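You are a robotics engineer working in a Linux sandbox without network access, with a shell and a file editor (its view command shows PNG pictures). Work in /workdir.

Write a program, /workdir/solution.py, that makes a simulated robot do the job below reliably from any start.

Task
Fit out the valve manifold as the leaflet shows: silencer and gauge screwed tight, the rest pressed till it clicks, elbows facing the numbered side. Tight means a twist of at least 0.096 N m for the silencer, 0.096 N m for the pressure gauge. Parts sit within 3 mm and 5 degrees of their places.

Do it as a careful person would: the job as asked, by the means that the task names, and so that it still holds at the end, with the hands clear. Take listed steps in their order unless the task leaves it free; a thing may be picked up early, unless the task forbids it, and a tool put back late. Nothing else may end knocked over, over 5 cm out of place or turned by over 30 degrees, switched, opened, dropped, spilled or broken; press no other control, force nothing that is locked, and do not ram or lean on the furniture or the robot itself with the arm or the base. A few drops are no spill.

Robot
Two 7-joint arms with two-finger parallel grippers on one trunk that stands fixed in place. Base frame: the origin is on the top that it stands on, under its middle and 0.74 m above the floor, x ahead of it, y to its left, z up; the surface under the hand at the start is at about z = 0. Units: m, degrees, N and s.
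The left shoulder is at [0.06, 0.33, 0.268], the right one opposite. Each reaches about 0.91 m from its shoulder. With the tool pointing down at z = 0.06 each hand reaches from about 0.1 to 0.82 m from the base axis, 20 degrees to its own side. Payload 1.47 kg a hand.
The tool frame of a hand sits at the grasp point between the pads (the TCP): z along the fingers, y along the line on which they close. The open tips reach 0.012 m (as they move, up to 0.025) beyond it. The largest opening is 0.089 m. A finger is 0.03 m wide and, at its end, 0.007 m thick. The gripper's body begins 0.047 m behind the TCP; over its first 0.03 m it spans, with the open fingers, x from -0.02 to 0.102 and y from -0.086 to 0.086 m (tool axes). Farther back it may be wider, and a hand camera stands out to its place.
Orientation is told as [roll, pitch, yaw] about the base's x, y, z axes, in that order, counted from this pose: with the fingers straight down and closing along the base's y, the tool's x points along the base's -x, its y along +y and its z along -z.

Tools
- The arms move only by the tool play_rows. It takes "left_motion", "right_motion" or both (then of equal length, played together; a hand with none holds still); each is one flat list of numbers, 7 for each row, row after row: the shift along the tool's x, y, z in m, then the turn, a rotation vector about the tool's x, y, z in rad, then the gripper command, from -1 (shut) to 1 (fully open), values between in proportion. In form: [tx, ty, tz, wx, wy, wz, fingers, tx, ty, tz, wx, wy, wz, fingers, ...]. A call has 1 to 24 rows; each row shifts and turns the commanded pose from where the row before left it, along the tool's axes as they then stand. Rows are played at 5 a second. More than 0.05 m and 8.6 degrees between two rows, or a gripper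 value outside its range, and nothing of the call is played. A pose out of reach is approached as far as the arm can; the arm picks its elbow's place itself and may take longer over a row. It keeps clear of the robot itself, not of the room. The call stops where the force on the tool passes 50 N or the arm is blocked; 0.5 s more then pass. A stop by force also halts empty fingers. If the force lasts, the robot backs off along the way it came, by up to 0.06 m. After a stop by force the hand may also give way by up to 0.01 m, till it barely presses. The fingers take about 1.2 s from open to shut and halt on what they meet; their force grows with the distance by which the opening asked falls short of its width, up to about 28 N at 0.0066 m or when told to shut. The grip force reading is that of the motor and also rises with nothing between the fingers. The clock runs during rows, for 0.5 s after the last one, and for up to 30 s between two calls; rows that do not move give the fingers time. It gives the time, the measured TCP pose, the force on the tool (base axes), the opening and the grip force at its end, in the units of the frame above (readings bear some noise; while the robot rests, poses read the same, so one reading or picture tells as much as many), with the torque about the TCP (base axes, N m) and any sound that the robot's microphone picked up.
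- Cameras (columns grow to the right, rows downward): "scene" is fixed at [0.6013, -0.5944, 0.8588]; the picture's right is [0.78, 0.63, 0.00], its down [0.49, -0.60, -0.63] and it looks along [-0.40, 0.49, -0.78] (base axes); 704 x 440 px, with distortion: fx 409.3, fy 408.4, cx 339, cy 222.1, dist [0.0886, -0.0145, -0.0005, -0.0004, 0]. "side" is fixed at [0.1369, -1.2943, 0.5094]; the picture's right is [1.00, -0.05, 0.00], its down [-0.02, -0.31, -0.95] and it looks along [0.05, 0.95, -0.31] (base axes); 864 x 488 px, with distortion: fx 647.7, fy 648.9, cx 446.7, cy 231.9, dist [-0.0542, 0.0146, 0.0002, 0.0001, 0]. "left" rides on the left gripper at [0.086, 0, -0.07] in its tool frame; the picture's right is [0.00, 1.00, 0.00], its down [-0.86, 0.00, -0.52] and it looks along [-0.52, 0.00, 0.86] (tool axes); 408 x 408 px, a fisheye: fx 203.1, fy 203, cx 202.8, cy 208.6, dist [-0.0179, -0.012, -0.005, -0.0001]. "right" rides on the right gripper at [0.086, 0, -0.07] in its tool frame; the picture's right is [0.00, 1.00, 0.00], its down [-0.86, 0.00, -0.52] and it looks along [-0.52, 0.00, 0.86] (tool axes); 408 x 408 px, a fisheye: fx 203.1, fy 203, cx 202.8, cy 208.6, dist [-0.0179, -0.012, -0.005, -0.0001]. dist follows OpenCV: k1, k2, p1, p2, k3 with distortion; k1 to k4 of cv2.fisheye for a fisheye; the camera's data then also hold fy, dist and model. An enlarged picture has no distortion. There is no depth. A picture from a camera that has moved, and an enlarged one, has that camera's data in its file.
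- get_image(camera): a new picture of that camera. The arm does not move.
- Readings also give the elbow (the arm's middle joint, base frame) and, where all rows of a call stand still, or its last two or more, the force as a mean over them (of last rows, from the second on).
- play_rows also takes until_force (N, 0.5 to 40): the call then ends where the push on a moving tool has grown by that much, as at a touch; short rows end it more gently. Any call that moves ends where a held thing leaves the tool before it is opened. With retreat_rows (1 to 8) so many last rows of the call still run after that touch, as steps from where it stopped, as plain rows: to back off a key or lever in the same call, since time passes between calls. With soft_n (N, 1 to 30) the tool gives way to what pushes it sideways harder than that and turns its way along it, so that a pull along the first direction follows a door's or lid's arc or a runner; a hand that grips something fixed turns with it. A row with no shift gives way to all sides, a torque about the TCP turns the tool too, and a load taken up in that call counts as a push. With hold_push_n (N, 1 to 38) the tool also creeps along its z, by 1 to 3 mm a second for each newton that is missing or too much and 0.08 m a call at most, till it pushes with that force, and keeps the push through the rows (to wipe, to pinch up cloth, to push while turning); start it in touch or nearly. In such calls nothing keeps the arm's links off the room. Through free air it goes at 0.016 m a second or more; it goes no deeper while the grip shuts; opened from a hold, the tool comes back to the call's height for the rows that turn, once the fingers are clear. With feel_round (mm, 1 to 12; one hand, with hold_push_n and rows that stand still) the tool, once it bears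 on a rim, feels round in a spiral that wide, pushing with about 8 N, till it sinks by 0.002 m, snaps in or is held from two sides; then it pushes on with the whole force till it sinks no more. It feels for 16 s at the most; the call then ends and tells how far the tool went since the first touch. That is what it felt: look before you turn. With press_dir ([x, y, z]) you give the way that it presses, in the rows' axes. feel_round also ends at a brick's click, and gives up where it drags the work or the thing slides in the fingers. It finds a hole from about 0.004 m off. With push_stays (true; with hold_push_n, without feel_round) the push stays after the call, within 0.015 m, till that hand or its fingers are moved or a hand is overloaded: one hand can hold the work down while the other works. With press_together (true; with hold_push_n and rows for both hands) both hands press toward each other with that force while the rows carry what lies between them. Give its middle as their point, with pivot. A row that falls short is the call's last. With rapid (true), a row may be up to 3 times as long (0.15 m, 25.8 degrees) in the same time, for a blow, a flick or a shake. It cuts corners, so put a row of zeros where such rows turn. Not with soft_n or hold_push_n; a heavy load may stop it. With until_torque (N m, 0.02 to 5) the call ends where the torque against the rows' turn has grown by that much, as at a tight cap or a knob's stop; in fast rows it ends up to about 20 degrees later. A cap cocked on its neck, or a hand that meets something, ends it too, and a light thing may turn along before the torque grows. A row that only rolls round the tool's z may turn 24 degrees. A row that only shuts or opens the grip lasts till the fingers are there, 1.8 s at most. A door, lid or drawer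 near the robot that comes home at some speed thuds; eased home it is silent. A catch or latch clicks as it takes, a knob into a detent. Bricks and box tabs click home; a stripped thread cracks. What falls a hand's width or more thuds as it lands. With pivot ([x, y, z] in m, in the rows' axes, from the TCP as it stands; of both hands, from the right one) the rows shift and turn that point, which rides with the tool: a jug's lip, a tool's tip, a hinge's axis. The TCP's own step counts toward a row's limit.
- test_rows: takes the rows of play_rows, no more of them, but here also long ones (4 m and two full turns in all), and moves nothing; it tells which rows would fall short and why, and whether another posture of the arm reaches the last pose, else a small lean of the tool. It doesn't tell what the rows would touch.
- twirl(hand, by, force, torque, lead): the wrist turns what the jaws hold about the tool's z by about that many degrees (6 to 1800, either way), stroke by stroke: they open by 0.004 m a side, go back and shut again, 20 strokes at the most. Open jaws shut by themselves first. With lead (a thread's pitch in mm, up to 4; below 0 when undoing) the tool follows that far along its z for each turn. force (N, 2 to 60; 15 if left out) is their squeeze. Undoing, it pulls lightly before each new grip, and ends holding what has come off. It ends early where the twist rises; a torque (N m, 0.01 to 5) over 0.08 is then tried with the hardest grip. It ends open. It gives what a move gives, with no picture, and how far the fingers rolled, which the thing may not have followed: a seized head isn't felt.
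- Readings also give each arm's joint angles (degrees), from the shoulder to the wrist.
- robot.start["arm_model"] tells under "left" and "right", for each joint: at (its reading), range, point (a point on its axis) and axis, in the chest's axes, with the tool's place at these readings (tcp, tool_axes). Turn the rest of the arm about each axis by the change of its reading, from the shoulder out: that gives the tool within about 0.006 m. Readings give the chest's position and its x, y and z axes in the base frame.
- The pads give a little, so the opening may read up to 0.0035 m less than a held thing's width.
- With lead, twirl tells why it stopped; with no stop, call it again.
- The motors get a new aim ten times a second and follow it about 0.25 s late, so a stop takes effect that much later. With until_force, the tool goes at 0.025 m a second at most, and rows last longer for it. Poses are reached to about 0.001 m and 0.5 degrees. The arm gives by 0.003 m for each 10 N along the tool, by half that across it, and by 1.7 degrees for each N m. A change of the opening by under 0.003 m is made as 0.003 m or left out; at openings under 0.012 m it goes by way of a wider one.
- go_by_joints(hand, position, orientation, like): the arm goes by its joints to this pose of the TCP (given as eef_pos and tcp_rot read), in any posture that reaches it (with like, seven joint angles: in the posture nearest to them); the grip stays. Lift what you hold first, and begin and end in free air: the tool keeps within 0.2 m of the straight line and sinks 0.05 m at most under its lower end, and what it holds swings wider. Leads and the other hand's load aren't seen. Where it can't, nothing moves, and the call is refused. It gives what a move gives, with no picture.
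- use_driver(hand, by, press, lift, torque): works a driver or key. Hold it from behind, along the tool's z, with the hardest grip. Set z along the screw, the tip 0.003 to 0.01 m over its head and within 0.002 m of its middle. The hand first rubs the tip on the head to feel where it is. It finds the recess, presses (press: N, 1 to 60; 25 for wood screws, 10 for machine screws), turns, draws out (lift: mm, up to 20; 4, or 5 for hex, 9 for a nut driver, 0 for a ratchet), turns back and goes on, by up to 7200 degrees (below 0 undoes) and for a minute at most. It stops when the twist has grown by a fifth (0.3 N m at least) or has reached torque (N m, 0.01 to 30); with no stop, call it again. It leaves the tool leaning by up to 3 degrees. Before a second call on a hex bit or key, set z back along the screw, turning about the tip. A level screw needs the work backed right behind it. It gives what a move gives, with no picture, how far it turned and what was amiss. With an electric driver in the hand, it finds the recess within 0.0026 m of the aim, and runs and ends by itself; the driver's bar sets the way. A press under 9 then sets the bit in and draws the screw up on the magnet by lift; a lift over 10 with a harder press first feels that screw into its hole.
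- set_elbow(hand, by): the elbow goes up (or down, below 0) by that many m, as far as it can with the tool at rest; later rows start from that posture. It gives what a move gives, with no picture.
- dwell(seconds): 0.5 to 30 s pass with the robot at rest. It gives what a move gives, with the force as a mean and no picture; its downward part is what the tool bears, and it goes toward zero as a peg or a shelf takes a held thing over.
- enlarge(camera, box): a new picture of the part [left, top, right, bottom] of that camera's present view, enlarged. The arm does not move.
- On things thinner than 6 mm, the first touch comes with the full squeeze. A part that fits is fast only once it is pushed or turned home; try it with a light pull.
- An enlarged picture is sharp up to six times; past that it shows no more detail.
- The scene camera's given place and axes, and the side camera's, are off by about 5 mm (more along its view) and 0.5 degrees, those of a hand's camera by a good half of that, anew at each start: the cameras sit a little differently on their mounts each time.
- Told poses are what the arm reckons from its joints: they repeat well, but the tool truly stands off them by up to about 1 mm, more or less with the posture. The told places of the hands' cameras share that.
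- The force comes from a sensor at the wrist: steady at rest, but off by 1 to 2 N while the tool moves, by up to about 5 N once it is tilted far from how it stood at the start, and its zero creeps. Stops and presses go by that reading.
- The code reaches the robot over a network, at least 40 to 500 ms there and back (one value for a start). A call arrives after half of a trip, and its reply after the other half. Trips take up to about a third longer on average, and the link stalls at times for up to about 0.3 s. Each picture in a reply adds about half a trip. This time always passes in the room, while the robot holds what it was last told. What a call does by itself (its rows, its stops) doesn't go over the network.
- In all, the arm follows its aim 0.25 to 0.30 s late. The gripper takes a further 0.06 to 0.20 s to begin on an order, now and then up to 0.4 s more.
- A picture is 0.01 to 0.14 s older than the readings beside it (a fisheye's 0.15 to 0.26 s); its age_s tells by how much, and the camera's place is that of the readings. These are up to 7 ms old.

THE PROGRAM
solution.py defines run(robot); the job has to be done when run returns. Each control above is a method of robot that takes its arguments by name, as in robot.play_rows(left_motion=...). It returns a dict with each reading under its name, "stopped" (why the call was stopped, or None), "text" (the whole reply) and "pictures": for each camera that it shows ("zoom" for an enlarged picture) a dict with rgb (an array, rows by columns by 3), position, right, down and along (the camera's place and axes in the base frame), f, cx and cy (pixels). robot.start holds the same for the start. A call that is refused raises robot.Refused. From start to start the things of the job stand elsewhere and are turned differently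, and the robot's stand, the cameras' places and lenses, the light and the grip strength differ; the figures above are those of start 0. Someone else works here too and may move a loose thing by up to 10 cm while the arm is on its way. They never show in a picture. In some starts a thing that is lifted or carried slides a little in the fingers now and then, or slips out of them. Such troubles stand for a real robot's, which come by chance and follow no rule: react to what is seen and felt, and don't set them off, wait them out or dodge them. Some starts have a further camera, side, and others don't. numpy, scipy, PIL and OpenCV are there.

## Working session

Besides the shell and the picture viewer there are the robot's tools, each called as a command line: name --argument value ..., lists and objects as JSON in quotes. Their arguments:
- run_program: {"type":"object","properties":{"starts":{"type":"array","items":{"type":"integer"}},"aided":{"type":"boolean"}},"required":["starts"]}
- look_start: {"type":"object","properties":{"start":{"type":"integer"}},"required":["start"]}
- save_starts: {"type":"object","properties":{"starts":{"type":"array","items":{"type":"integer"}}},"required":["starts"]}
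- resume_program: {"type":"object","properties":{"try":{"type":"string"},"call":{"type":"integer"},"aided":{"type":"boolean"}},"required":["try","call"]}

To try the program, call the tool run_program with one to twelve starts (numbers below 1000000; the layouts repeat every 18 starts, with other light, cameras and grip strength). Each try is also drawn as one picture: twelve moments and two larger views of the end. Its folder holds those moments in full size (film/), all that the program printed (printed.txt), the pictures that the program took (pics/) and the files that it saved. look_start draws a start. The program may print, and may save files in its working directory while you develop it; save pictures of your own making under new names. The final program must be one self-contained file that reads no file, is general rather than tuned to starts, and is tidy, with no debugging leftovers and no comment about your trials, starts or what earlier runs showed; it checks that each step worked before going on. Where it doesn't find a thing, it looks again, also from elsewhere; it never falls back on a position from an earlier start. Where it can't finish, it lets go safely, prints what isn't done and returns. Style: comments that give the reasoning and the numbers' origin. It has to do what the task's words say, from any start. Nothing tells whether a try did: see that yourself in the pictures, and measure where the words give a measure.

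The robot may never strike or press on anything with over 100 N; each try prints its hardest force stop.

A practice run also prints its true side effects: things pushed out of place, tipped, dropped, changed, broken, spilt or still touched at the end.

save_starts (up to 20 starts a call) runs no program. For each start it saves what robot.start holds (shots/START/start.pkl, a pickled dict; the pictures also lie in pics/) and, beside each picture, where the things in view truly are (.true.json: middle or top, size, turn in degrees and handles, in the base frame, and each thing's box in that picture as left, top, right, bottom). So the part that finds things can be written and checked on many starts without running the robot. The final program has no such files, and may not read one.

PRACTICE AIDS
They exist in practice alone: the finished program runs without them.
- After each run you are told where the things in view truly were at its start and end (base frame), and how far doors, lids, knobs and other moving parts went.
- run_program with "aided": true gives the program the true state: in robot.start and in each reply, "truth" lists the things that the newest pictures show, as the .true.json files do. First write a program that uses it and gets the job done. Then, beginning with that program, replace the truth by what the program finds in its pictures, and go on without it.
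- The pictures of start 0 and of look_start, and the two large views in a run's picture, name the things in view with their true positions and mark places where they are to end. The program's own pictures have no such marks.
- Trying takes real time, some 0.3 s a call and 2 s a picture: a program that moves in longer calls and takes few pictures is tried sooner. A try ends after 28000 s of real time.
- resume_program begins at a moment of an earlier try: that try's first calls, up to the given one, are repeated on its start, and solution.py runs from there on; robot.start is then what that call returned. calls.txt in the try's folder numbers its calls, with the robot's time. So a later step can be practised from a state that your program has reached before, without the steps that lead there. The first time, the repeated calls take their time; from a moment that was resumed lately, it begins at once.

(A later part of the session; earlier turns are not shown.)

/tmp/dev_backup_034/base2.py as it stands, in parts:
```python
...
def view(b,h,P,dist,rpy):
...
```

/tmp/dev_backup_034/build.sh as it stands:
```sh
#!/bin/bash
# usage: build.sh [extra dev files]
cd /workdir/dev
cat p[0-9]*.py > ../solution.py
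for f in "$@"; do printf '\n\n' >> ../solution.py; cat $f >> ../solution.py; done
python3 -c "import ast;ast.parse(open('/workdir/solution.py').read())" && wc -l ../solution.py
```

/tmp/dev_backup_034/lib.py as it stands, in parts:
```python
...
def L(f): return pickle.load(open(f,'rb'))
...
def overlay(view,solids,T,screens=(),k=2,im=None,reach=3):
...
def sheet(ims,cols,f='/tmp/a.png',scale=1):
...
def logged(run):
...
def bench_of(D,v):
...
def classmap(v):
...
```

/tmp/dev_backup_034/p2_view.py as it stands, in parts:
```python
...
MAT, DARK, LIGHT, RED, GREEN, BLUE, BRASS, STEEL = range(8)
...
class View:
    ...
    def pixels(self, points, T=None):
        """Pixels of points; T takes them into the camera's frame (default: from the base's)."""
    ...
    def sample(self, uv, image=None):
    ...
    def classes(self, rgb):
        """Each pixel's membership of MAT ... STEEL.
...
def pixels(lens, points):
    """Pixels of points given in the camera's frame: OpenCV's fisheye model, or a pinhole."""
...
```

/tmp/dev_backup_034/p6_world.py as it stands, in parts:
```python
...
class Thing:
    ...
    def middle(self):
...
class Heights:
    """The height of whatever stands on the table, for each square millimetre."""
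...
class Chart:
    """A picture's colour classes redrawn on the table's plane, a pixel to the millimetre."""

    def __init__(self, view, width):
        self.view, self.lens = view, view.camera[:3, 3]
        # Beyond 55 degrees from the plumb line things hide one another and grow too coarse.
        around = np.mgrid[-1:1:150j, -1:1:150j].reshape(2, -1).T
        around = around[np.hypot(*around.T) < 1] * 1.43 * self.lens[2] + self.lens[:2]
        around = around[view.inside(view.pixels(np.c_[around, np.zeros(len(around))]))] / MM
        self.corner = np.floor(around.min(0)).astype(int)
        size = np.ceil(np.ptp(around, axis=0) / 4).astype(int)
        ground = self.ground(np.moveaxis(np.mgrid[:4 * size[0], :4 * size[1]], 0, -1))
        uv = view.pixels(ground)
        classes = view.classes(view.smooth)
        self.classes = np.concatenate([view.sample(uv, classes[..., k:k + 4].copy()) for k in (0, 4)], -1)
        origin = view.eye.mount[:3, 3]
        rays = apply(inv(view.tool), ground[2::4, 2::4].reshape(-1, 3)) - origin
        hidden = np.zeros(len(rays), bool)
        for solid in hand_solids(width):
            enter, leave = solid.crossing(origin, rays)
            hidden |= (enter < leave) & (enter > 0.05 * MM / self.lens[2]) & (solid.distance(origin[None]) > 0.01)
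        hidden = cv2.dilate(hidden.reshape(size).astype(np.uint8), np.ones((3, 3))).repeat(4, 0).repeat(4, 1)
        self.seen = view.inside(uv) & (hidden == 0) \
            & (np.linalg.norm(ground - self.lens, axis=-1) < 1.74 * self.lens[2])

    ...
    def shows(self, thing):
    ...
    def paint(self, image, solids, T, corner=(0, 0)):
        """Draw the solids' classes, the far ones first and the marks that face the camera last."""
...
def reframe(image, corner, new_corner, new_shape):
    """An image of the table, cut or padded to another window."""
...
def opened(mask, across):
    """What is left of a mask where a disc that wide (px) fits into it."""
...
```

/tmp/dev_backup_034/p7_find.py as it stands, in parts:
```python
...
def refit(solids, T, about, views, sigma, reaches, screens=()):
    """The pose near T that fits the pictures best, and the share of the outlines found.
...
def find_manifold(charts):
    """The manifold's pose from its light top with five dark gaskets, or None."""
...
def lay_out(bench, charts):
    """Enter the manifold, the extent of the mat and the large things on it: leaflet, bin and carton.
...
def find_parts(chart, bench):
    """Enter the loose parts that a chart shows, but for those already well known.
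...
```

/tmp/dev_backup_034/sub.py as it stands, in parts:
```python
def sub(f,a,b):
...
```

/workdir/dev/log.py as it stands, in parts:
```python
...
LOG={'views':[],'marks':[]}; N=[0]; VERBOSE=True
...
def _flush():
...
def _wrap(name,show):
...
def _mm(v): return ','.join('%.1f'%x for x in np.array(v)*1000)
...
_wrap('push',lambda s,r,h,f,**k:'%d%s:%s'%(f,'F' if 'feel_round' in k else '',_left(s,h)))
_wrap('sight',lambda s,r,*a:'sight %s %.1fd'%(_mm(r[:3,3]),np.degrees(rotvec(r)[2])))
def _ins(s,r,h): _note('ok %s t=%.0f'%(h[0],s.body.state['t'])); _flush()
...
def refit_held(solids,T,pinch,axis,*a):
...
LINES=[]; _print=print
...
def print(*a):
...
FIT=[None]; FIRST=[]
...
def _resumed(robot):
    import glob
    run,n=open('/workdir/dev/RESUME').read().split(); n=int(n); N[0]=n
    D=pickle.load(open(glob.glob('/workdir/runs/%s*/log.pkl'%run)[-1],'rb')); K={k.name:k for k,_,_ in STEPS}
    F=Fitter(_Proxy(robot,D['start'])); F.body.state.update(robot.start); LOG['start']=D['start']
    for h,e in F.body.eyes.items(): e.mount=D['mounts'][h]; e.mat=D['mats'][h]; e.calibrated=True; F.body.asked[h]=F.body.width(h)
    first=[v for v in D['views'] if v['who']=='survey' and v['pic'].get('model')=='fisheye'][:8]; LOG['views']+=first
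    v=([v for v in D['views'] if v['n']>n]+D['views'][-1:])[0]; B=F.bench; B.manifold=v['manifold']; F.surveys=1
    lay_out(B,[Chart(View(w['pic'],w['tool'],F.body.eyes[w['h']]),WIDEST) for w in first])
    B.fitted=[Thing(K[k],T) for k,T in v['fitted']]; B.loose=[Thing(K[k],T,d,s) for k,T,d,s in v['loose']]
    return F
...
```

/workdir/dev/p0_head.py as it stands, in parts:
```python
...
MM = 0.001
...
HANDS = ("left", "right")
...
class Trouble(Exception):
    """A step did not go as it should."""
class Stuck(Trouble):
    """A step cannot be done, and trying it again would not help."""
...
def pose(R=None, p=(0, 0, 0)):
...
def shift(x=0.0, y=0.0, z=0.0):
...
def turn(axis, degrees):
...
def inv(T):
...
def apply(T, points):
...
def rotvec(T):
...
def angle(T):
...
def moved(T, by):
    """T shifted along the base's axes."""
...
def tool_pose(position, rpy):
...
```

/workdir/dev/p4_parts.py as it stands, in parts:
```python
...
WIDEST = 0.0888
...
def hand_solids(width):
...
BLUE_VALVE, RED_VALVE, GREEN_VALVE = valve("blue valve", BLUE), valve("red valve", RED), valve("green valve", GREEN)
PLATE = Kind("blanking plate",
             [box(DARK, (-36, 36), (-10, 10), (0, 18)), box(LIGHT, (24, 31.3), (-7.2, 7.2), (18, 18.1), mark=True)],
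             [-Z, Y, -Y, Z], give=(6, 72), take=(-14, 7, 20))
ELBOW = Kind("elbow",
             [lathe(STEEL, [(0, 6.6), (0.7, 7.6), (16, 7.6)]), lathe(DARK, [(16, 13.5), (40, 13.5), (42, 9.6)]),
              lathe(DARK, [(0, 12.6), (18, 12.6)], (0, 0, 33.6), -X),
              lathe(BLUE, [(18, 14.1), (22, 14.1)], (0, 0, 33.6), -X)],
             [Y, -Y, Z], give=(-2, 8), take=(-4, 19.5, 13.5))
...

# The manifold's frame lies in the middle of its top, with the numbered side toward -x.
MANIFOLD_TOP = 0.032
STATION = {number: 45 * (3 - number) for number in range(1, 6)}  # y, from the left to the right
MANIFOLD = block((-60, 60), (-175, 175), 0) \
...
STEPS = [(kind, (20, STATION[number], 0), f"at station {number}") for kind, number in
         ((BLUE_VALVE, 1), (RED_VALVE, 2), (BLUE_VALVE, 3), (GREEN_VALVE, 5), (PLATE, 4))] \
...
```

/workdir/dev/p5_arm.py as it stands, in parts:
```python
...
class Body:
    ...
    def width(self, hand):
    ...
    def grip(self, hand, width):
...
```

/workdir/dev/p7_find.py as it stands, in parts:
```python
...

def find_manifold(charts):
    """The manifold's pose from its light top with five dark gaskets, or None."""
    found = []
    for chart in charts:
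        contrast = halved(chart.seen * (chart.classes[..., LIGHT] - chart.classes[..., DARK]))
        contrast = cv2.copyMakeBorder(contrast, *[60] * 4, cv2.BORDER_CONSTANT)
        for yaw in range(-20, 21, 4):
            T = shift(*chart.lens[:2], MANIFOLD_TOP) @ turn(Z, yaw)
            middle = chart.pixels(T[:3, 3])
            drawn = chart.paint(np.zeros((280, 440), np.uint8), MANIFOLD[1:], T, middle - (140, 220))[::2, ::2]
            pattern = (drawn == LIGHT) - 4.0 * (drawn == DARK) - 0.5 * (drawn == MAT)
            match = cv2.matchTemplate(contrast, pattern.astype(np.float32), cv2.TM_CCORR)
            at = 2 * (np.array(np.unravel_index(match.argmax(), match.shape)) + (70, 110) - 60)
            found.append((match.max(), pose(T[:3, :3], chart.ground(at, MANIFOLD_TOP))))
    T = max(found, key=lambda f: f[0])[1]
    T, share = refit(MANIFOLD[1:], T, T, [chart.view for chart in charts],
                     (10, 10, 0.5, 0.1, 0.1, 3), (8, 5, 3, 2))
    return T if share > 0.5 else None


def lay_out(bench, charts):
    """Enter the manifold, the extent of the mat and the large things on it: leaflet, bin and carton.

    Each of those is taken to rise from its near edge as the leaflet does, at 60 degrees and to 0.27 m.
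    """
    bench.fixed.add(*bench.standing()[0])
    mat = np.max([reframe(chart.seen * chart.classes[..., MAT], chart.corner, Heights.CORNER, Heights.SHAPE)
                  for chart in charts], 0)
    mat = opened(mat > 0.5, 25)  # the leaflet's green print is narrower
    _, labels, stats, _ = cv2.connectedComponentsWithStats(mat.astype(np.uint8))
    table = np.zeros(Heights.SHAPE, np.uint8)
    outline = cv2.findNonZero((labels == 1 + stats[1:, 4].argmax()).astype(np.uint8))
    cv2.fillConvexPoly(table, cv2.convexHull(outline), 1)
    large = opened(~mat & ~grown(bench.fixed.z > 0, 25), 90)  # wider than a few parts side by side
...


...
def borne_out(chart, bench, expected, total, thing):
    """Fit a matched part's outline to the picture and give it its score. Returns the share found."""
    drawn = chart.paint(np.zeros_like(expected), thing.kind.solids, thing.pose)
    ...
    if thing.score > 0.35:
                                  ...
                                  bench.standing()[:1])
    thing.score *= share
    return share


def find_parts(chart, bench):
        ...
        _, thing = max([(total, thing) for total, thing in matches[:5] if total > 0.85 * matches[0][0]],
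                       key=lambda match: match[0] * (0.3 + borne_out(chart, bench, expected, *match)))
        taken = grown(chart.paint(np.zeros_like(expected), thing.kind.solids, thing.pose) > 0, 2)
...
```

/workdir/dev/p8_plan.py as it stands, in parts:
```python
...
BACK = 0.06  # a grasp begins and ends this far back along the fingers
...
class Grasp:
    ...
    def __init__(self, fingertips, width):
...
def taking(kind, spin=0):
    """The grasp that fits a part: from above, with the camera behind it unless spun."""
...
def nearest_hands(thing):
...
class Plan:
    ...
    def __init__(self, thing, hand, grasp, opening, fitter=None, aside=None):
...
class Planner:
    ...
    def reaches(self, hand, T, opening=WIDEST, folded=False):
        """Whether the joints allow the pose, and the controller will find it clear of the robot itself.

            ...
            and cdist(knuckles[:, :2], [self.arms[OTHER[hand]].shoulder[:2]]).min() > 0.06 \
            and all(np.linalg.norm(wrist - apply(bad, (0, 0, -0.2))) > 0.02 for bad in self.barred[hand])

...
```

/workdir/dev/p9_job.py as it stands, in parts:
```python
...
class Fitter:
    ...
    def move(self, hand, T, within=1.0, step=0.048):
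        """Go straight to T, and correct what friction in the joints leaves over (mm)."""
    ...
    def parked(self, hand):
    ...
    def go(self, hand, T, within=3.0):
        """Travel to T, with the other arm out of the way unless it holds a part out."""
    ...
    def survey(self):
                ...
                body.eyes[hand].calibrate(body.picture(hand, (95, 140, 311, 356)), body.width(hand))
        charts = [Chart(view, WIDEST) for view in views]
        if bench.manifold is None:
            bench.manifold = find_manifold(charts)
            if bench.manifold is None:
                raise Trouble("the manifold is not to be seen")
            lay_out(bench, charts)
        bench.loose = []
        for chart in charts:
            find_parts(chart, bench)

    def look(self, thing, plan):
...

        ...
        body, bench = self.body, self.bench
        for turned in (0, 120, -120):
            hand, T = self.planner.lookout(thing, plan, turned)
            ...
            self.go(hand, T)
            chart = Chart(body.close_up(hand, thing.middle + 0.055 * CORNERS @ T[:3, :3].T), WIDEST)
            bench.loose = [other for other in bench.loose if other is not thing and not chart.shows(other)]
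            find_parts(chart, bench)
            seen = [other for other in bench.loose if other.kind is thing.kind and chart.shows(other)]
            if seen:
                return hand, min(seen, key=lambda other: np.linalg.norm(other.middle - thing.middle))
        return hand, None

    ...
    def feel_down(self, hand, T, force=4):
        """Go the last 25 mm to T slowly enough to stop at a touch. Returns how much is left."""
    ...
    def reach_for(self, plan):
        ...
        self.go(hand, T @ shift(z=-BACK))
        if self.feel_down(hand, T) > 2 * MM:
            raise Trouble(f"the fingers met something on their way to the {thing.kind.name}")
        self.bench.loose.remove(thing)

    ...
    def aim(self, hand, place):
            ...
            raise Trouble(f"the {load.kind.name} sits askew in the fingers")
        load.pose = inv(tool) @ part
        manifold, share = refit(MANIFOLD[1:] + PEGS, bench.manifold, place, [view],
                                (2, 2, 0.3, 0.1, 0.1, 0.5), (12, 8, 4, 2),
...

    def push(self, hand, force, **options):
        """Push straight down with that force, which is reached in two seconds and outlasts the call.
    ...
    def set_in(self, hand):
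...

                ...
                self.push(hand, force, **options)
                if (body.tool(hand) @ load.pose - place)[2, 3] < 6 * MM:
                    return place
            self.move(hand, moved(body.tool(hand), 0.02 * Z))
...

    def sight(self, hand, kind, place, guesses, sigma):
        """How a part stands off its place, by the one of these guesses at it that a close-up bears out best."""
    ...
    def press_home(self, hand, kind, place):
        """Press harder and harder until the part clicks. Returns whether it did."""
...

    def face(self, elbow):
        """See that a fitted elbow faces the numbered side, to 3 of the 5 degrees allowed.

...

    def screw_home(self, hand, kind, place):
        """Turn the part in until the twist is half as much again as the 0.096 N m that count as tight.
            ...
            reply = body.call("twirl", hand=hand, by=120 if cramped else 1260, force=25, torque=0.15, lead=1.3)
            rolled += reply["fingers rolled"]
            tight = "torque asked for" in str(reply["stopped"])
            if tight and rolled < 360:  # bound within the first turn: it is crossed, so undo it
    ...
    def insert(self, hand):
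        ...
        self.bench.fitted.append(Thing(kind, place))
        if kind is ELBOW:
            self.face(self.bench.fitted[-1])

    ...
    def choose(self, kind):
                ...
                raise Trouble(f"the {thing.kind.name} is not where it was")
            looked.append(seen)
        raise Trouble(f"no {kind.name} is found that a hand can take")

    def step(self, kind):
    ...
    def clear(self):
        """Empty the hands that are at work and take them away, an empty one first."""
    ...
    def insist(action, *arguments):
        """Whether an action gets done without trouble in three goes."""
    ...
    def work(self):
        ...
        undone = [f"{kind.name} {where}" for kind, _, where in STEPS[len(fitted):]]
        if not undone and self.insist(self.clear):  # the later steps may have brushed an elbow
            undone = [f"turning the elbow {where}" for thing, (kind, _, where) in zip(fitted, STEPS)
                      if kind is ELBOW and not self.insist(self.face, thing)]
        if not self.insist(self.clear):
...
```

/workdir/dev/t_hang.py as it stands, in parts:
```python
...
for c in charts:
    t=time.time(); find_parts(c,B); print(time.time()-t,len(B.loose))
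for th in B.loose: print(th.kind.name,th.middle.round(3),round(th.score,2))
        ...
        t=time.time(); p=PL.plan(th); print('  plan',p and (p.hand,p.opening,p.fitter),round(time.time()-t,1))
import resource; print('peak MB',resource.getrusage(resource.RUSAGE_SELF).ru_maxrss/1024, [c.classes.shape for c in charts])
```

View /tmp/a.png

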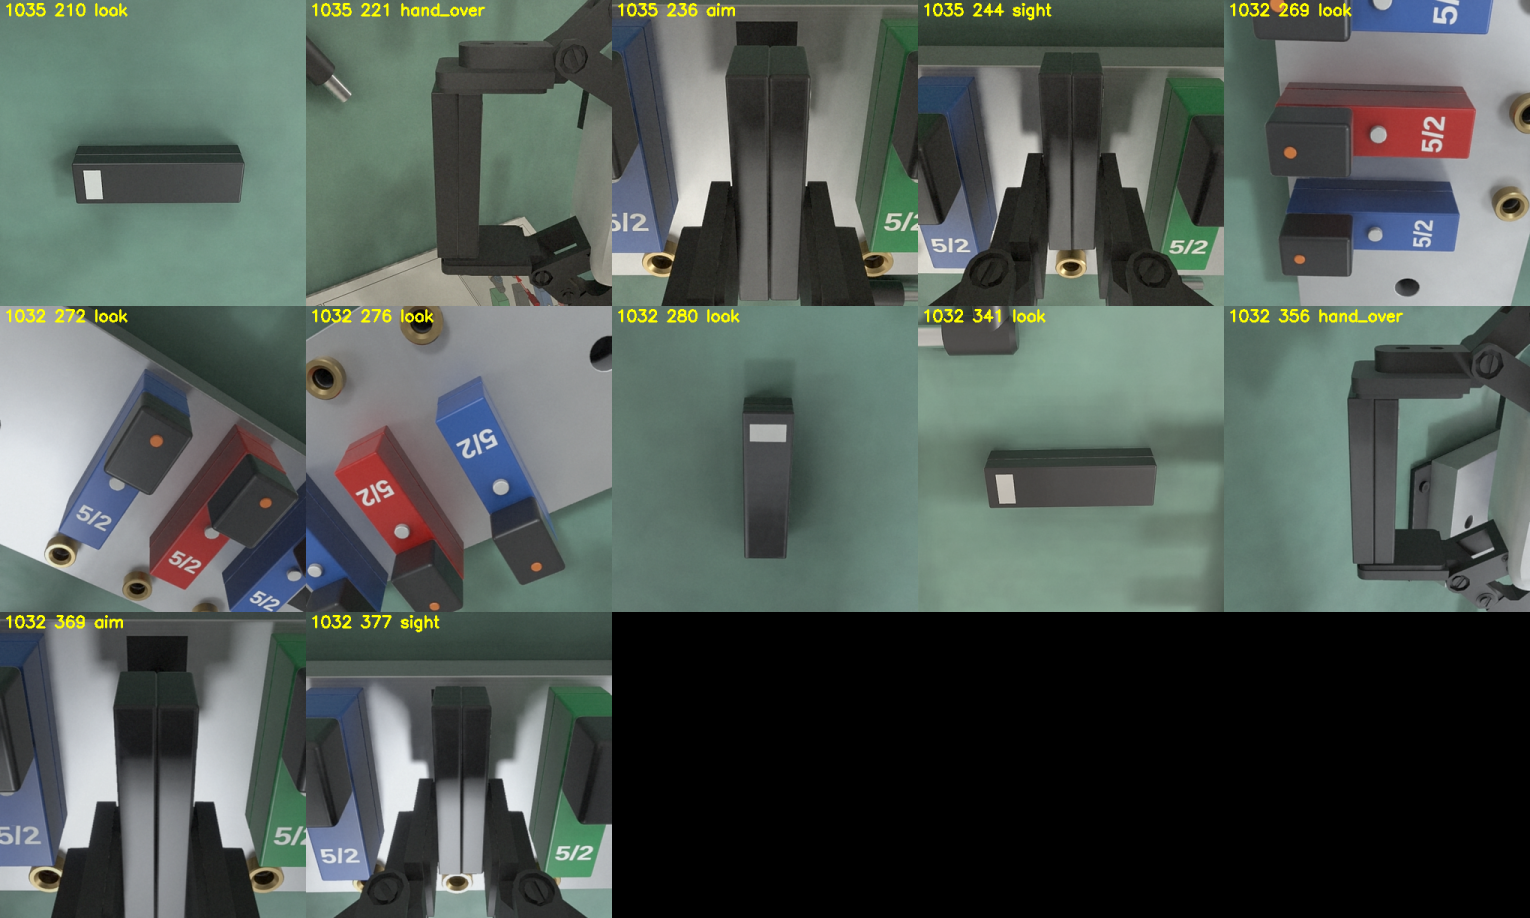

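```bash
cd /workdir/dev; python3 ax.py 044_start1037 l 579 592 | cut -c1-300; cat t_lk.py; cat > t_pl.py <<'E'
exec(open('/workdir/dev/lib.py').read())
_b=borne_out
def borne_out(chart,bench,expected,total,thing):
    r=_b(chart,bench,expected,total,thing); print('  ',thing.kind.name,thing.down,'yaw %.0f total %.0f share %.2f score %.2f'%(np.degrees(np.arctan2(thing.pose[1,0],thing.pose[0,0])),total,r,thing.score),thing.middle.round(4))
    IMS.append(overlay(chart.view,thing.kind.solids,inv(chart.view.camera)@thing.pose,k=1)); return r
IMS=[]
for run,n in(('044_start1035',210),('044_start1032',341)):
    D,V=logged(run); v=V[n]; B=bench_of(D,v); B.loose=[t for t in B.loose if t.kind is not PLATE]; print(run)
    find_parts(Chart(v['view'],WIDEST),B); IMS.append(classmap(v['view']))
sheet(IMS,6,scale=0.65)
E
python3 t_pl.py
```

```text
579 enlarg  None None F T None w None   
580 play_r  [0.2472, -0.2691, 0.0788] [-0.7, 1.1, 179.8] F [0.3, -0.2, -0.5] T [0.01, 0.04, -0.02] w 0.016   
581 play_r  [0.249, -0.2683, 0.0782] [-0.5, 0.6, 179.8] F [0.1, 0.0, -0.6] T [-0.02, 0.02, -0.03] w 0.016   
582 play_r  [0.2484, -0.2695, 0.0789] [-1.2, 0.9, 179.8] F [0.1, 0.1, -0.7] T [-0.02, 0.01, -0.02] w 0.016   
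583 play_r {'hold_p': 8} [0.2485, -0.2709, 0.0772] [-0.8, 1.0, 179.8] F [-0.1, 1.2, 7.4] T [-0.04, 0.01, -0.02] w 0.016   
584 play_r {'hold_p': 10, 'feel_r': 4} [0.2579, -0.2679, 0.0723] [-0.1, 0.9, -179.9] F [0.7, -0.4, 1.5] T [-0.07, 0.03, -0.02] w 0.016  ['stopped in row 12 (left hand): it sank and bears again, or is held from two sides; the com'] 
585 play_r {'hold_p': 3, 'soft_n': 3} [0.258, -0.2682, 0.0723] [-0.2, 0.9, -179.9] F [0.0, 0.6, 2.5] T [0.0, 0.07, -0.02] w 0.016   
586 play_r  [0.2575, -0.2671, 0.0702] [-0.2, 0.9, -179.9] F [0.1, 0.0, -0.6] T [-0.02, 0.01, -0.02] w 0.024   
587 play_r  [0.2484, -0.2691, 0.0707] [0.3, 0.0, -179.8] F [0.2, -0.1, -0.4] T [-0.01, 0.03, -0.02] w 0.024   
588 play_r  [0.2484, -0.2695, 0.071] [-0.2, -0.2, -179.8] F [0.1, 0.3, -0.3] T [-0.07, 0.01, -0.03] w 0.024   
589 play_r  [0.2485, -0.2686, 0.0693] [-0.1, 0.1, 179.9] F [0.1, -0.2, -0.4] T [-0.01, 0.0, -0.03] w 0.024   
590 twirl {'hand': 'left', 'by': 1260, 'force': 25, 'torque': 0.15, 'lead': 1.3} [0.2492, -0.268, 0.0674] [0.0, 0.0, 99.8] F [0.1, 0.1, -0.2] T [-0.03, 0.01, -0.02] w 0.0  ['stopped: the grip shut on nothing'] 
591 play_r  [0.2492, -0.268, 0.0674] [0.0, 0.0, 99.8] F [0.1, 0.0, -0.1] T [-0.02, 0.01, -0.02] w 0.028   
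592 play_r  [0.2493, -0.2676, 0.1272] [0.0, 0.0, 99.8] F [0.1, 0.0, -0.8] T [0.0, 0.01, -0.03] w 0.028   
exec(open('/workdir/dev/t_find.py').read().split("if __name__")[0])
import re,multiprocessing as mp
def rk(t): return [i for i,r in enumerate(t.kind.rests) if np.allclose(r,t.down)][0]
def one(f):
    run=f.split('/')[-2]; D,V=logged(run); out=[]; B=None; n=0; sc=[]
    for k,v in enumerate(D['views'][:-1]):
        if v['who']!='look': continue
        if B is None: B=bench_of(D,v)
        B.fitted=[Thing(KIND[a],T) for a,T in v['fitted']]; B.loose=[Thing(KIND[a],T,d,s) for a,T,d,s in v['loose']]
        ch=Chart(v['view'],WIDEST); c=ch.ground(np.array(ch.seen.shape)/2)
        if not B.loose: continue
        th=min(B.loose,key=lambda t:np.linalg.norm(v['view'].pixels(t.middle[None])[0]-v['view'].rgb.shape[0]/2))
        B.loose=[t for t in B.loose if t is not th and not ch.shows(t)]; find_parts(ch,B); n+=1
        new=[t for t in B.loose if t.kind is th.kind and ch.shows(t)]
        t=min(new,key=lambda t:np.linalg.norm(t.middle-th.middle),default=None)
        if t: sc.append(t.score)
        if t is None or rk(t)!=rk(th) or t.score<0.35 or (angle(inv(t.pose)@th.pose)>25 and not(t.kind.round and abs(t.down[2])==1)): out.append('#%d %s r%d %.2f -> %s'%(v['n'],th.kind.name,rk(th),th.score,t and 'r%d %.2f %.0fmm %.0fd'%(rk(t),t.score,1000*np.linalg.norm(t.middle-th.middle),angle(inv(t.pose)@th.pose))))
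    return '%s %d looks: %s'%(run,n,'; '.join(out))
if __name__=='__main__':
    with mp.Pool(2) as p:
        for r in p.imap(one,[f for pat in sys.argv[1:] for f in sorted(glob.glob('/workdir/runs/%s*/log.pkl'%pat))]): print(r,flush=True)
044_start1035
   blanking plate [-0. -0. -1.] yaw -21 total 1570 share 0.77 score 0.46 [0.3199 0.459  0.0088]
   blanking plate [0. 1. 0.] yaw -21 total 1467 share 0.87 score 0.49 [0.3202 0.458  0.0099]
   blanking plate [-0. -1. -0.] yaw 159 total 1438 share 0.87 score 0.48 [0.3202 0.458  0.0099]
   blanking plate [0. 1. 0.] yaw 159 total 1409 share 0.78 score 0.42 [0.3202 0.4579 0.0099]
   blanking plate [0. 0. 1.] yaw 159 total 1397 share 0.92 score 0.49 [0.32   0.4589 0.0088]
044_start1032
   blanking plate [-0. -0. -1.] yaw 0 total 1482 share 0.70 score 0.39 [ 0.458  -0.0597  0.0089]
   blanking plate [0. 1. 0.] yaw 0 total 1373 share 0.87 score 0.47 [ 0.459  -0.0605  0.0099]
   blanking plate [-0. -1. -0.] yaw -180 total 1345 share 0.87 score 0.46 [ 0.459  -0.0605  0.0099]
   blanking plate [0. 0. 1.] yaw -0 total 1327 share 0.83 score 0.43 [ 0.4583 -0.0598  0.0088]
   blanking plate [0. 0. 1.] yaw 180 total 1327 share 0.83 score 0.43 [ 0.4583 -0.0598  0.0088]
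```

View /tmp/a.png

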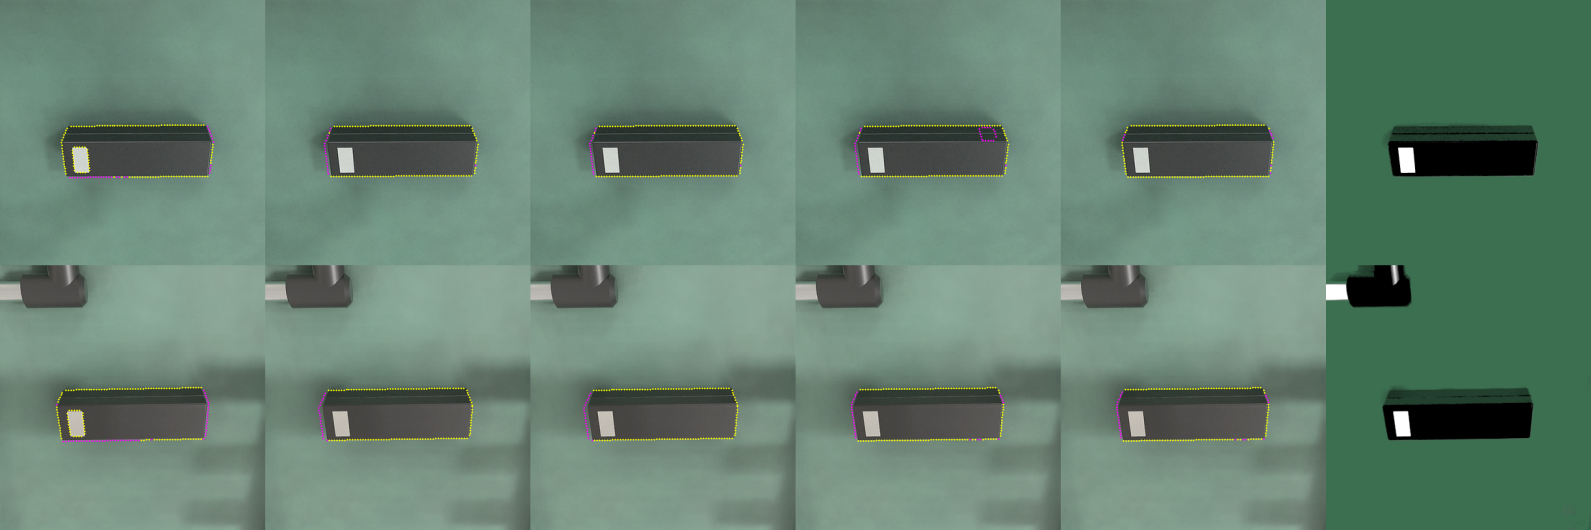

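```bash
cd /workdir/dev; rm -rf /tmp/dev_backup_044; cp -r /workdir/dev /tmp/dev_backup_044; cat sub.py; python3 - <<'E'
from sub import sub
# memory: charts are made one at a time
sub('p6_world.py','    def __init__(self, view, width):\n','    def __init__(self, view):\n')
sub('p6_world.py','for solid in hand_solids(width):','for solid in hand_solids(WIDEST):  # the hand looks with its fingers open')
sub('p7_find.py','''def find_manifold(charts):
    """The manifold's pose from its light top with five dark gaskets, or None."""
    found = []
    for chart in charts:''','''def find_manifold(views):
    """The manifold's pose from its light top with five dark gaskets, or None."""
    found = []
    for chart in map(Chart, views):''')
sub('p7_find.py','''refit(MANIFOLD[1:], T, T, [chart.view for chart in charts],
                     (10, 10, 0.5, 0.1, 0.1, 3), (8, 5, 3, 2))''','''refit(MANIFOLD[1:], T, T, views, (10, 10, 0.5, 0.1, 0.1, 3), (8, 5, 3, 2))''')
sub('p7_find.py','def lay_out(bench, charts):','def lay_out(bench, views):')
sub('p7_find.py','''    mat = np.max([reframe(chart.seen * chart.classes[..., MAT], chart.corner, Heights.CORNER, Heights.SHAPE)
                  for chart in charts], 0)
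    mat = opened(mat > 0.5, 25)  # the leaflet's green print is narrower''','''    mat = np.any([reframe(chart.seen * chart.classes[..., MAT], chart.corner, Heights.CORNER, Heights.SHAPE) > 0.5
                  for chart in map(Chart, views)], 0)
    mat = opened(mat, 25)  # the leaflet's green print is narrower''')
sub('p9_job.py','''        charts = [Chart(view, WIDEST) for view in views]
        if bench.manifold is None:
            bench.manifold = find_manifold(charts)''','''        if bench.manifold is None:
            bench.manifold = find_manifold(views)''')
sub('p9_job.py','lay_out(bench, charts)','lay_out(bench, views)')
sub('p9_job.py','''        for chart in charts:
            find_parts(chart, bench)''','''        for view in views:
            find_parts(Chart(view), bench)''')
sub('p9_job.py','@ T[:3, :3].T), WIDEST)','@ T[:3, :3].T))')
# the label
sub('p7_find.py','''and give it its score. Returns the share found."""''','''and give it its score. Returns a weight for this guess.

    The plate is nearly square across, so that only its white label tells how it lies.
    """''')
sub('p7_find.py','''    thing.score *= share
    return share''','''    thing.score *= share
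    white = chart.paint(np.zeros_like(expected), thing.kind.solids, thing.pose) == LIGHT
    return (0.3 + share) * (0.6 + (chart.classes[white, LIGHT].mean() if white.sum() > 20 else 0.4))''')
sub('p7_find.py','match[0] * (0.3 + borne_out(chart, bench, expected, *match)))','match[0] * borne_out(chart, bench, expected, *match))')
sub('p8_plan.py','> 0.02 for bad in self.barred[hand])','> 0.035 for bad in self.barred[hand])')
E
sed -i 's/Chart(\([^()]*\),WIDEST)/Chart(\1)/g' *.py
sed -i "s/lay_out(B,\[Chart(w\['view'\]) for w in/lay_out(B,[w['view'] for w in/" lib.py
sed -i "s/lay_out(B,\[Chart(View(w\['pic'\],w\['tool'\],F.body.eyes\[w\['h'\]\]),WIDEST) for w in first\])/lay_out(B,[View(w['pic'],w['tool'],F.body.eyes[w['h']]) for w in first])/" log.py
grep -n "lay_out" lib.py log.py | cut -c1-200; sed -i 's/charts=\[Chart(v) for v in views\]/charts=views/; s/find_parts(c,B)/find_parts(Chart(c),B)/; s/, \[c.classes.shape for c in charts\]//' t_hang.py; python3 t_hang.py | tail -1; python3 t_pl.py
```

```text
def sub(f,a,b):
    f='/workdir/dev/'+f; s=open(f).read(); assert s.count(a)==1,(f,a,s.count(a)); open(f,'w').write(s.replace(a,b))
lib.py:34:    lay_out(B,[w['view'] for w in D['views'][:10] if w['who']=='survey' and w['pic'].get('model')=='fisheye'])
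log.py:73:    lay_out(B,[View(w['pic'],w['tool'],F.body.eyes[w['h']]) for w in first])
peak MB 304.2578125
044_start1035
   blanking plate [-0. -0. -1.] yaw -21 total 1570 share 1.55 score 0.46 [0.3199 0.459  0.0088]
   blanking plate [0. 1. 0.] yaw -21 total 1467 share 1.17 score 0.49 [0.3202 0.458  0.0099]
   blanking plate [-0. -1. -0.] yaw 159 total 1438 share 1.17 score 0.48 [0.3202 0.458  0.0099]
   blanking plate [0. 1. 0.] yaw 159 total 1409 share 0.65 score 0.42 [0.3202 0.4579 0.0099]
   blanking plate [0. 0. 1.] yaw 159 total 1397 share 1.22 score 0.49 [0.32   0.4589 0.0088]
044_start1032
   blanking plate [-0. -0. -1.] yaw 0 total 1482 share 1.35 score 0.39 [ 0.458  -0.0597  0.0089]
   blanking plate [0. 1. 0.] yaw 0 total 1373 share 1.17 score 0.47 [ 0.459  -0.0605  0.0099]
   blanking plate [-0. -1. -0.] yaw -180 total 1345 share 1.17 score 0.46 [ 0.459  -0.0605  0.0099]
   blanking plate [0. 0. 1.] yaw -0 total 1327 share 1.13 score 0.43 [ 0.4583 -0.0598  0.0088]
   blanking plate [0. 0. 1.] yaw 180 total 1327 share 1.13 score 0.43 [ 0.4583 -0.0598  0.0088]
```

```bash
cd /workdir/dev; cat > t_lab.py <<'E'
exec(open('/workdir/dev/lib.py').read())
ims=[]
for f in sorted(glob.glob('/workdir/runs/0[34]*/log.pkl')):
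    run=f.split('/')[-2]
    if run[:3] not in('033','034','035','044'): continue
    D,V=logged(run)
    for n,v in V.items():
        l=v['load'][v['h']]
        if v['who']=='aim' and l and l[0]=='blanking plate':
            view,tool=v['view'],v['tool']
            part,share=refit_held(PLATE.solids,tool@l[1],tool@shift(z=0.015),Y,view,(2,0.5,1,0.5,1.5,0.5),[(hand_solids(v['w'][v['h']])[:6],tool)])
            a,b,c=view.sample(view.pixels(apply(part,np.array([[(27.6,0,18),(20,0,18),(34,0,18)]])*MM)))[0].mean(1)
            print(run,n,'share %.2f label %.0f %.0f %.0f ratio %.2f'%(share,a,b,c,a/b))
E
python3 t_lab.py
```

```text
033_start100 215 share 0.82 label 143 41 26 ratio 3.47
033_start103 277 share 0.78 label 170 65 34 ratio 2.60
033_start106 336 share 0.77 label 139 30 27 ratio 4.62
033_start93 261 share 0.75 label 150 35 28 ratio 4.26
033_start94 263 share 0.80 label 148 57 29 ratio 2.60
033_start95 602 share 0.79 label 136 28 25 ratio 4.90
033_start96 413 share 0.79 label 158 48 32 ratio 3.28
033_start99 213 share 0.82 label 174 29 33 ratio 5.90
034_start100 355 share 0.80 label 160 50 32 ratio 3.24
034_start102 335 share 0.75 label 118 33 23 ratio 3.59
034_start104 418 share 0.77 label 131 37 25 ratio 3.58
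034_start107 391 share 0.30 label 44 49 46 ratio 0.89
034_start107 463 share 0.73 label 143 63 24 ratio 2.27
034_start93 426 share 0.85 label 153 24 28 ratio 6.32
034_start94 399 share 0.80 label 137 54 28 ratio 2.55
034_start97 578 share 0.80 label 156 38 28 ratio 4.11
034_start99 375 share 0.89 label 163 36 32 ratio 4.50
035_start1008 226 share 0.79 label 150 31 30 ratio 4.85
035_start1009 214 share 0.75 label 177 44 35 ratio 4.00
035_start1010 370 share 0.78 label 136 44 25 ratio 3.08
035_start1011 278 share 0.81 label 152 45 32 ratio 3.38
035_start1012 348 share 0.80 label 159 46 34 ratio 3.46
035_start1013 347 share 0.34 label 26 27 33 ratio 0.97
035_start1013 417 share 0.84 label 139 34 24 ratio 4.07
035_start1014 222 share 0.83 label 177 53 38 ratio 3.31
035_start1015 329 share 0.77 label 147 49 29 ratio 2.99
035_start1016 202 share 0.74 label 140 42 28 ratio 3.32
035_start1017 200 share 0.77 label 122 40 23 ratio 3.05
035_start1018 235 share 0.79 label 159 52 32 ratio 3.06
035_start1019 196 share 0.78 label 131 28 25 ratio 4.70
044_start1020 316 share 0.73 label 171 49 35 ratio 3.47
044_start1021 327 share 0.74 label 140 30 26 ratio 4.60
044_start1022 252 share 0.76 label 116 58 19 ratio 2.00
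044_start1024 221 share 0.82 label 130 38 26 ratio 3.43
044_start1025 219 share 0.81 label 112 16 20 ratio 7.14
044_start1027 217 share 0.81 label 160 38 32 ratio 4.20
044_start1029 263 share 0.36 label 28 27 31 ratio 1.07
044_start1029 335 share 0.82 label 150 52 28 ratio 2.86
044_start1032 289 share 0.46 label 27 27 130 ratio 1.00
044_start1032 369 share 0.39 label 16 15 32 ratio 1.12
044_start1032 433 share 0.36 label 44 82 15 ratio 0.54
044_start1032 440 share 0.48 label 44 75 16 ratio 0.59
044_start1032 447 share 0.47 label 47 77 25 ratio 0.61
044_start1032 513 share 0.77 label 130 43 23 ratio 3.02
044_start1035 236 share 0.40 label 34 35 35 ratio 0.97
044_start1035 321 share 0.79 label 152 38 29 ratio 3.99
044_start1036 286 share 0.82 label 164 63 32 ratio 2.60
044_start1037 260 share 0.81 label 140 35 26 ratio 3.98
```

```bash
cd /workdir/dev; cat > t_fr.py <<'E'
exec(open('/workdir/dev/lib.py').read())
out=[]
for f in sorted(glob.glob('/workdir/runs/0[34]*/log.pkl')):
    run=f.split('/')[-2]
    if run[:3] not in('033','034','035','044'): continue
    A=L(f)['all']
    def P(t,h):
        d=dict(l.split(': ',1) for l in t.split('\n') if ': ' in l); return tool_pose(eval(d[h+'_eef_pos']),eval(d[h+'_tcp_rot'])) if h+'_eef_pos' in d else None
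    for i,(n,c,a,t) in enumerate(A):
        if a.get('hold_push_n')==8 and P(A[i-1][3],'left') is not None:
            j=i+1 if 'feel_round' in A[i+1][2] else i
            h=min(HANDS,key=lambda h:P(t,h)[2,3]); a0,a1=P(A[i-1][3],h),P(A[j][3],h)
            d=apply(a1,(0,0,0.04))-apply(a0,(0,0,0.04))
            out.append((np.hypot(*d[:2])*1000,d[2]*1000,angle(inv(a0)@a1),run,n,j-i,A[j+1][2].get('hold_push_n')))
print(len(out)); 
for o in sorted(out)[-25:]: print('%.1f %.1f %.1f'%o[:3],*o[3:])
print()
for o in sorted(out,key=lambda o:o[2])[-16:]: print('%.1f %.1f %.1f'%o[:3],*o[3:])
E
python3 t_fr.py
```

```text
452
1.6 -17.4 2.3 034_start104 897 1 18
1.6 -6.3 0.1 044_start1022 220 0 18
1.7 -5.7 0.3 044_start1021 596 0 3
1.7 -6.0 1.6 044_start1027 513 1 3
1.7 -16.3 1.6 034_start107 616 1 18
1.7 -16.1 0.1 034_start107 563 0 18
1.7 -11.0 2.2 044_start1022 256 1 18
1.7 -10.2 0.4 035_start1008 230 1 None
1.8 -15.0 0.6 035_start1011 447 0 18
1.8 -6.0 1.1 035_start1015 703 1 3
1.8 -17.0 0.5 034_start107 760 0 18
1.8 -5.0 0.2 044_start1037 779 0 3
1.9 -14.9 1.7 044_start1025 279 1 18
1.9 -19.1 2.2 033_start94 545 1 3
1.9 -16.3 0.2 035_start1019 415 0 18
2.0 -6.1 1.8 033_start99 516 1 3
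2.0 -4.2 0.4 044_start1020 208 0 18
2.1 -8.2 1.6 034_start107 298 1 18
2.1 -10.5 0.2 033_start96 417 0 18
2.2 -10.2 0.9 044_start1024 223 1 18
2.5 -5.7 2.1 044_start1032 223 1 18
3.3 -4.4 1.2 044_start1032 451 1 None
9.1 -3.9 0.7 044_start1032 436 1 None
9.2 -11.7 1.5 035_start1011 441 1 None
9.5 -6.6 1.1 044_start1037 583 1 3

0.4 -8.3 2.0 044_start1029 65 1 18
2.5 -5.7 2.1 044_start1032 223 1 18
0.5 -8.3 2.1 035_start1008 68 1 18
0.6 -16.5 2.1 044_start1037 538 1 18
0.3 -16.9 2.1 044_start1024 340 1 18
1.6 -8.3 2.1 035_start1008 129 1 18
0.4 -8.1 2.2 044_start1024 154 1 18
1.9 -19.1 2.2 033_start94 545 1 3
0.2 -16.2 2.2 034_start100 571 1 18
1.7 -11.0 2.2 044_start1022 256 1 18
1.6 -17.4 2.3 034_start104 897 1 18
1.3 -15.8 2.3 035_start1012 521 1 18
0.5 -16.4 3.2 044_start1022 465 1 18
0.6 -7.9 4.0 033_start99 102 1 18
0.5 -7.0 4.4 035_start1011 61 1 18
1.3 -8.0 5.7 044_start1020 65 1 18
```

```bash
cd /workdir/dev; python3 - <<'E'
from sub import sub
sub('p7_find.py','''def find_manifold(views):''','''def labelled(view, T):
    """Whether the plate's label, two to seven times as bright as the rest, shows where this pose has it."""
    label, rest = view.sample(view.pixels(apply(T, MM * np.array([[(27.6, 0, 18), (20, 0, 18)]]))))[0].mean(1)
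    return label > 1.5 * rest


def find_manifold(views):''')
sub('p9_job.py','''        for turned in (0, 120, -120):''','''        for turned in (0, 180, 90):''')
sub('p9_job.py','''            seen = [other for other in bench.loose if other.kind is thing.kind and chart.shows(other)]
            if seen:
                return hand, min(seen, key=lambda other: np.linalg.norm(other.middle - thing.middle))
        return hand, None''','''            seen = min((other for other in bench.loose if other.kind is thing.kind and chart.shows(other)),
                       key=lambda other: np.linalg.norm(other.middle - thing.middle), default=None)
            if seen and (seen.kind is not PLATE or labelled(chart.view, seen.pose)):
                break
        return hand, seen''')
sub('p9_job.py','''        load.pose = inv(tool) @ part
        manifold''','''        if load.kind is PLATE and not labelled(view, part):
            raise Trouble("the blanking plate is held the wrong way round")
        load.pose = inv(tool) @ part
        manifold''')
sub('p9_job.py','''                if (body.tool(hand) @ load.pose - place)[2, 3] < 6 * MM:
                    return place''','''                off = inv(place) @ body.tool(hand) @ load.pose
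                if off[2, 3] < 6 * MM and np.hypot(*off[:2, 3]) < 4 * MM:  # farther aside, it has only tipped over
                    if angle(off) > 2.5:  # feeling round can tilt the tool, and a valve clicks in as it leans
                        self.move(hand, moved(place, off[2, 3] * Z) @ inv(load.pose))
                    return place''')
sub('p9_job.py','''        if self.feel_down(hand, T) > 2 * MM:
            raise Trouble(f"the fingers met something on their way to the {thing.kind.name}")''','''        if self.feel_down(hand, T) > 2 * MM:
            self.planner.barred[hand].append(T)  # so that the next go is a different one
            raise Trouble(f"the fingers met something on their way to the {thing.kind.name}")''')
sub('p9_job.py','''            looked.append(seen)
''','''            looked.append(seen)
        self.planner.barred = {hand: [] for hand in HANDS}  # what has failed once is better than nothing
''')
sub('p9_job.py','''            rolled += reply["fingers rolled"]
''','''            if body.width(hand) < width / 2:
                raise Trouble(f"the {kind.name} has come out of its hole")
            rolled += reply["fingers rolled"]
''')
s=open('p9_job.py').read(); a=s.index('    def face(self, elbow):'); b=s.index('    def screw_home')
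s=s[:a]+'''    def true_up(self, thing):
        """See that a part which has clicked stands true, to 3 of the 5 degrees allowed.

        A knock swivels an elbow in its port or tilts a valve on its pegs; fingers that close on it set it right.
        """
        body, kind, grasp = self.body, thing.kind, taking(thing.kind)
        T = thing.pose @ grasp.tool
        hand = min(nearest_hands(thing), key=lambda hand: (not self.planner.reaches(hand, T), self.parked(hand)))
        axis, guesses = (Z, (0, 15, -15, 30, -30)) if kind is ELBOW else (X, (0, 7, -7))
        self.go(hand, T @ shift(z=-BACK))

        def stands():
            off = self.sight(hand, kind, thing.pose, [turn(axis, by) for by in guesses], (1, 1, 0.5, *(0.5 + 9 * axis)))
            return abs(math.degrees(rotvec(off) @ axis)) < 3

        if stands():
            return
        body.grip(hand, 0.044 if kind is ELBOW else 0.036)  # as wide as its neighbours allow
        if self.feel_down(hand, T) > 2 * MM:
            raise Trouble(f"the fingers met something on their way to a fitted {kind.name}")
        body.clicked = True
        body.grip(hand, grasp.width - 10 * MM)
        self.push(hand, 15, soft_n=3)
        if not self.press_home(hand, kind, thing.pose):
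            raise Stuck(f"a fitted {kind.name} has come undone and does not click again")
        if not stands():
            raise Trouble(f"a fitted {kind.name} does not stand true")

'''+s[b:]
open('p9_job.py','w').write(s)
sub('p9_job.py','''        if kind is ELBOW:
            self.face(self.bench.fitted[-1])''','''        if kind in MOVABLE:
            self.true_up(self.bench.fitted[-1])''')
sub('p9_job.py','''        if not undone and self.insist(self.clear):  # the later steps may have brushed an elbow
            undone = [f"turning the elbow {where}" for thing, (kind, _, where) in zip(fitted, STEPS)
                      if kind is ELBOW and not self.insist(self.face, thing)]''','''        if not undone and self.insist(self.clear):  # the later steps may have knocked a part
            undone = [f"straightening the {kind.name} {where}" for thing, (kind, _, where) in zip(fitted, STEPS)
                      if kind in MOVABLE and not self.insist(self.true_up, thing)]''')
sub('p4_parts.py','''
# The manifold's frame''','''MOVABLE = (BLUE_VALVE, RED_VALVE, GREEN_VALVE, ELBOW)  # these stand tall, and still yield after their click

# The manifold's frame''')
sub('log.py',"_wrap('sight',lambda s,r,*a:'sight %s %.1fd'%(_mm(r[:3,3]),np.degrees(rotvec(r)[2])))","_wrap('sight',lambda s,r,*a:'sight %s %.1fx %.1fz'%(_mm(r[:3,3]),*np.degrees(rotvec(r)[[0,2]])))")
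E
grep -n "MOVABLE" -B3 -A3 p4_parts.py; cat >> /tmp/x.py <<'E'
E
cat > x_true.py <<'E'
def run(robot):
    LOG['start']=dict(robot.start); F=FIT[0]=_resumed(robot)
    try:
        F.clear(); ask=[t for t in F.bench.fitted if t.kind in MOVABLE]
        for t in ask: F.insist(F.true_up,t); _flush()
        F.clear()
    except Exception: print(''.join(traceback.format_exc().splitlines(True)[-7:]))
    LOG['mounts']={h:e.mount for h,e in F.body.eyes.items()}; LOG['mats']={h:e.mat for h,e in F.body.eyes.items()}
    pickle.dump(LOG,open('log.pkl','wb')); _print('\n'.join(LINES))
E
echo "044_start1020 72" > RESUME; ./build.sh log.py x_true.py
```

```text
122-             [lathe(BRASS, [(0, 11), (1, 12.4), (8, 12.4)]), lathe(BRASS, [(8, 16), (19, 16)]),
123-              lathe(DARK, [(19, 39.6), (39.3, 39.6)], sides=32), lathe(LIGHT, [(39.3, 36), (39.4, 36)], mark=True)],
124-             [-Z, (0, 0.8, -0.6), Y, Z], give=(29, 40), take=(0, 22, 40), round_=True, thread=True)
125:MOVABLE = (BLUE_VALVE, RED_VALVE, GREEN_VALVE, ELBOW)  # these stand tall, and still yield after their click
126-
127-# The manifold's frame lies in the middle of its top, with the numbered side toward -x.
128-MANIFOLD_TOP = 0.032
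1862 ../solution.py
```

resume_program --try "044_start1020" --call 72

```text
start 1020: the program ran to its end; ended at 269 s after 24 calls; force stops 0; side effects: none; picture: runs/045_start1020/film.png
truly, at the start (base frame, m): solenoid valve middle [0.406, 0.441, 0.01], turned 108.0 degrees; solenoid valve middle [0.113, 0.433, 0.01], turned -154.0 degrees; solenoid valve middle [0.383, 0.126, 0.01], turned -132.0 degrees; blanking plate middle [0.304, 0.437, 0.009], turned 41.0 degrees; solenoid valve middle [0.356, 0.61, 0.01], turned -43.0 degrees; elbow fitting middle [0.087, -0.192, 0.007], turned 48.0 degrees; elbow fitting middle [0.114, -0.057, 0.007], turned -36.0 degrees; elbow fitting middle [0.169, -0.343, 0.007], turned -130.0 degrees; elbow fitting middle [0.134, 0.036, 0.007], turned 68.0 degrees; port stopper middle [0.435, -0.28, 0.007], turned -85.0 degrees; pressure gauge middle [0.388, 0.031, 0.02], turned 155.0 degrees; silencer middle [0.4, -0.076, 0.008], turned -88.0 degrees; leaflet middle [0.567, 0.041, 0.133], turned -91.0 degrees; bench bin middle [0.675, 0.69, 0.03], turned -87.0 degrees
truly, at the end (base frame, m): solenoid valve middle [0.406, 0.441, 0.01], turned 108.0 degrees; solenoid valve middle [0.113, 0.433, 0.01], turned -154.0 degrees; solenoid valve middle [0.27, 0.27, 0.055], turned -90.0 degrees; blanking plate middle [0.304, 0.437, 0.009], turned 41.0 degrees; solenoid valve middle [0.356, 0.61, 0.01], turned -43.0 degrees; elbow fitting middle [0.087, -0.192, 0.007], turned 48.0 degrees; elbow fitting middle [0.114, -0.057, 0.007], turned -36.0 degrees; elbow fitting middle [0.169, -0.343, 0.007], turned -130.0 degrees; elbow fitting middle [0.134, 0.036, 0.007], turned 68.0 degrees; port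 stopper middle [0.435, -0.28, 0.007], turned -85.0 degrees; pressure gauge middle [0.388, 0.031, 0.02], turned 155.0 degrees; silencer middle [0.4, -0.076, 0.008], turned -88.0 degrees; arbor flange middle [0.32, -0.935, 0.006], turned -90.0 degrees; arbor middle [0.32, -1.04, 0.099], turned -78.0 degrees; arbor flange middle [0.21, -1.04, 0.006], turned -90.0 degrees; bench bin middle [0.675, 0.69, 0.03], turned -87.0 degrees
sight -0.2,-0.0,-0.0 4.6x -0.0z 15:- sight -0.0,-0.1,-0.1 0.2x -0.0z
```

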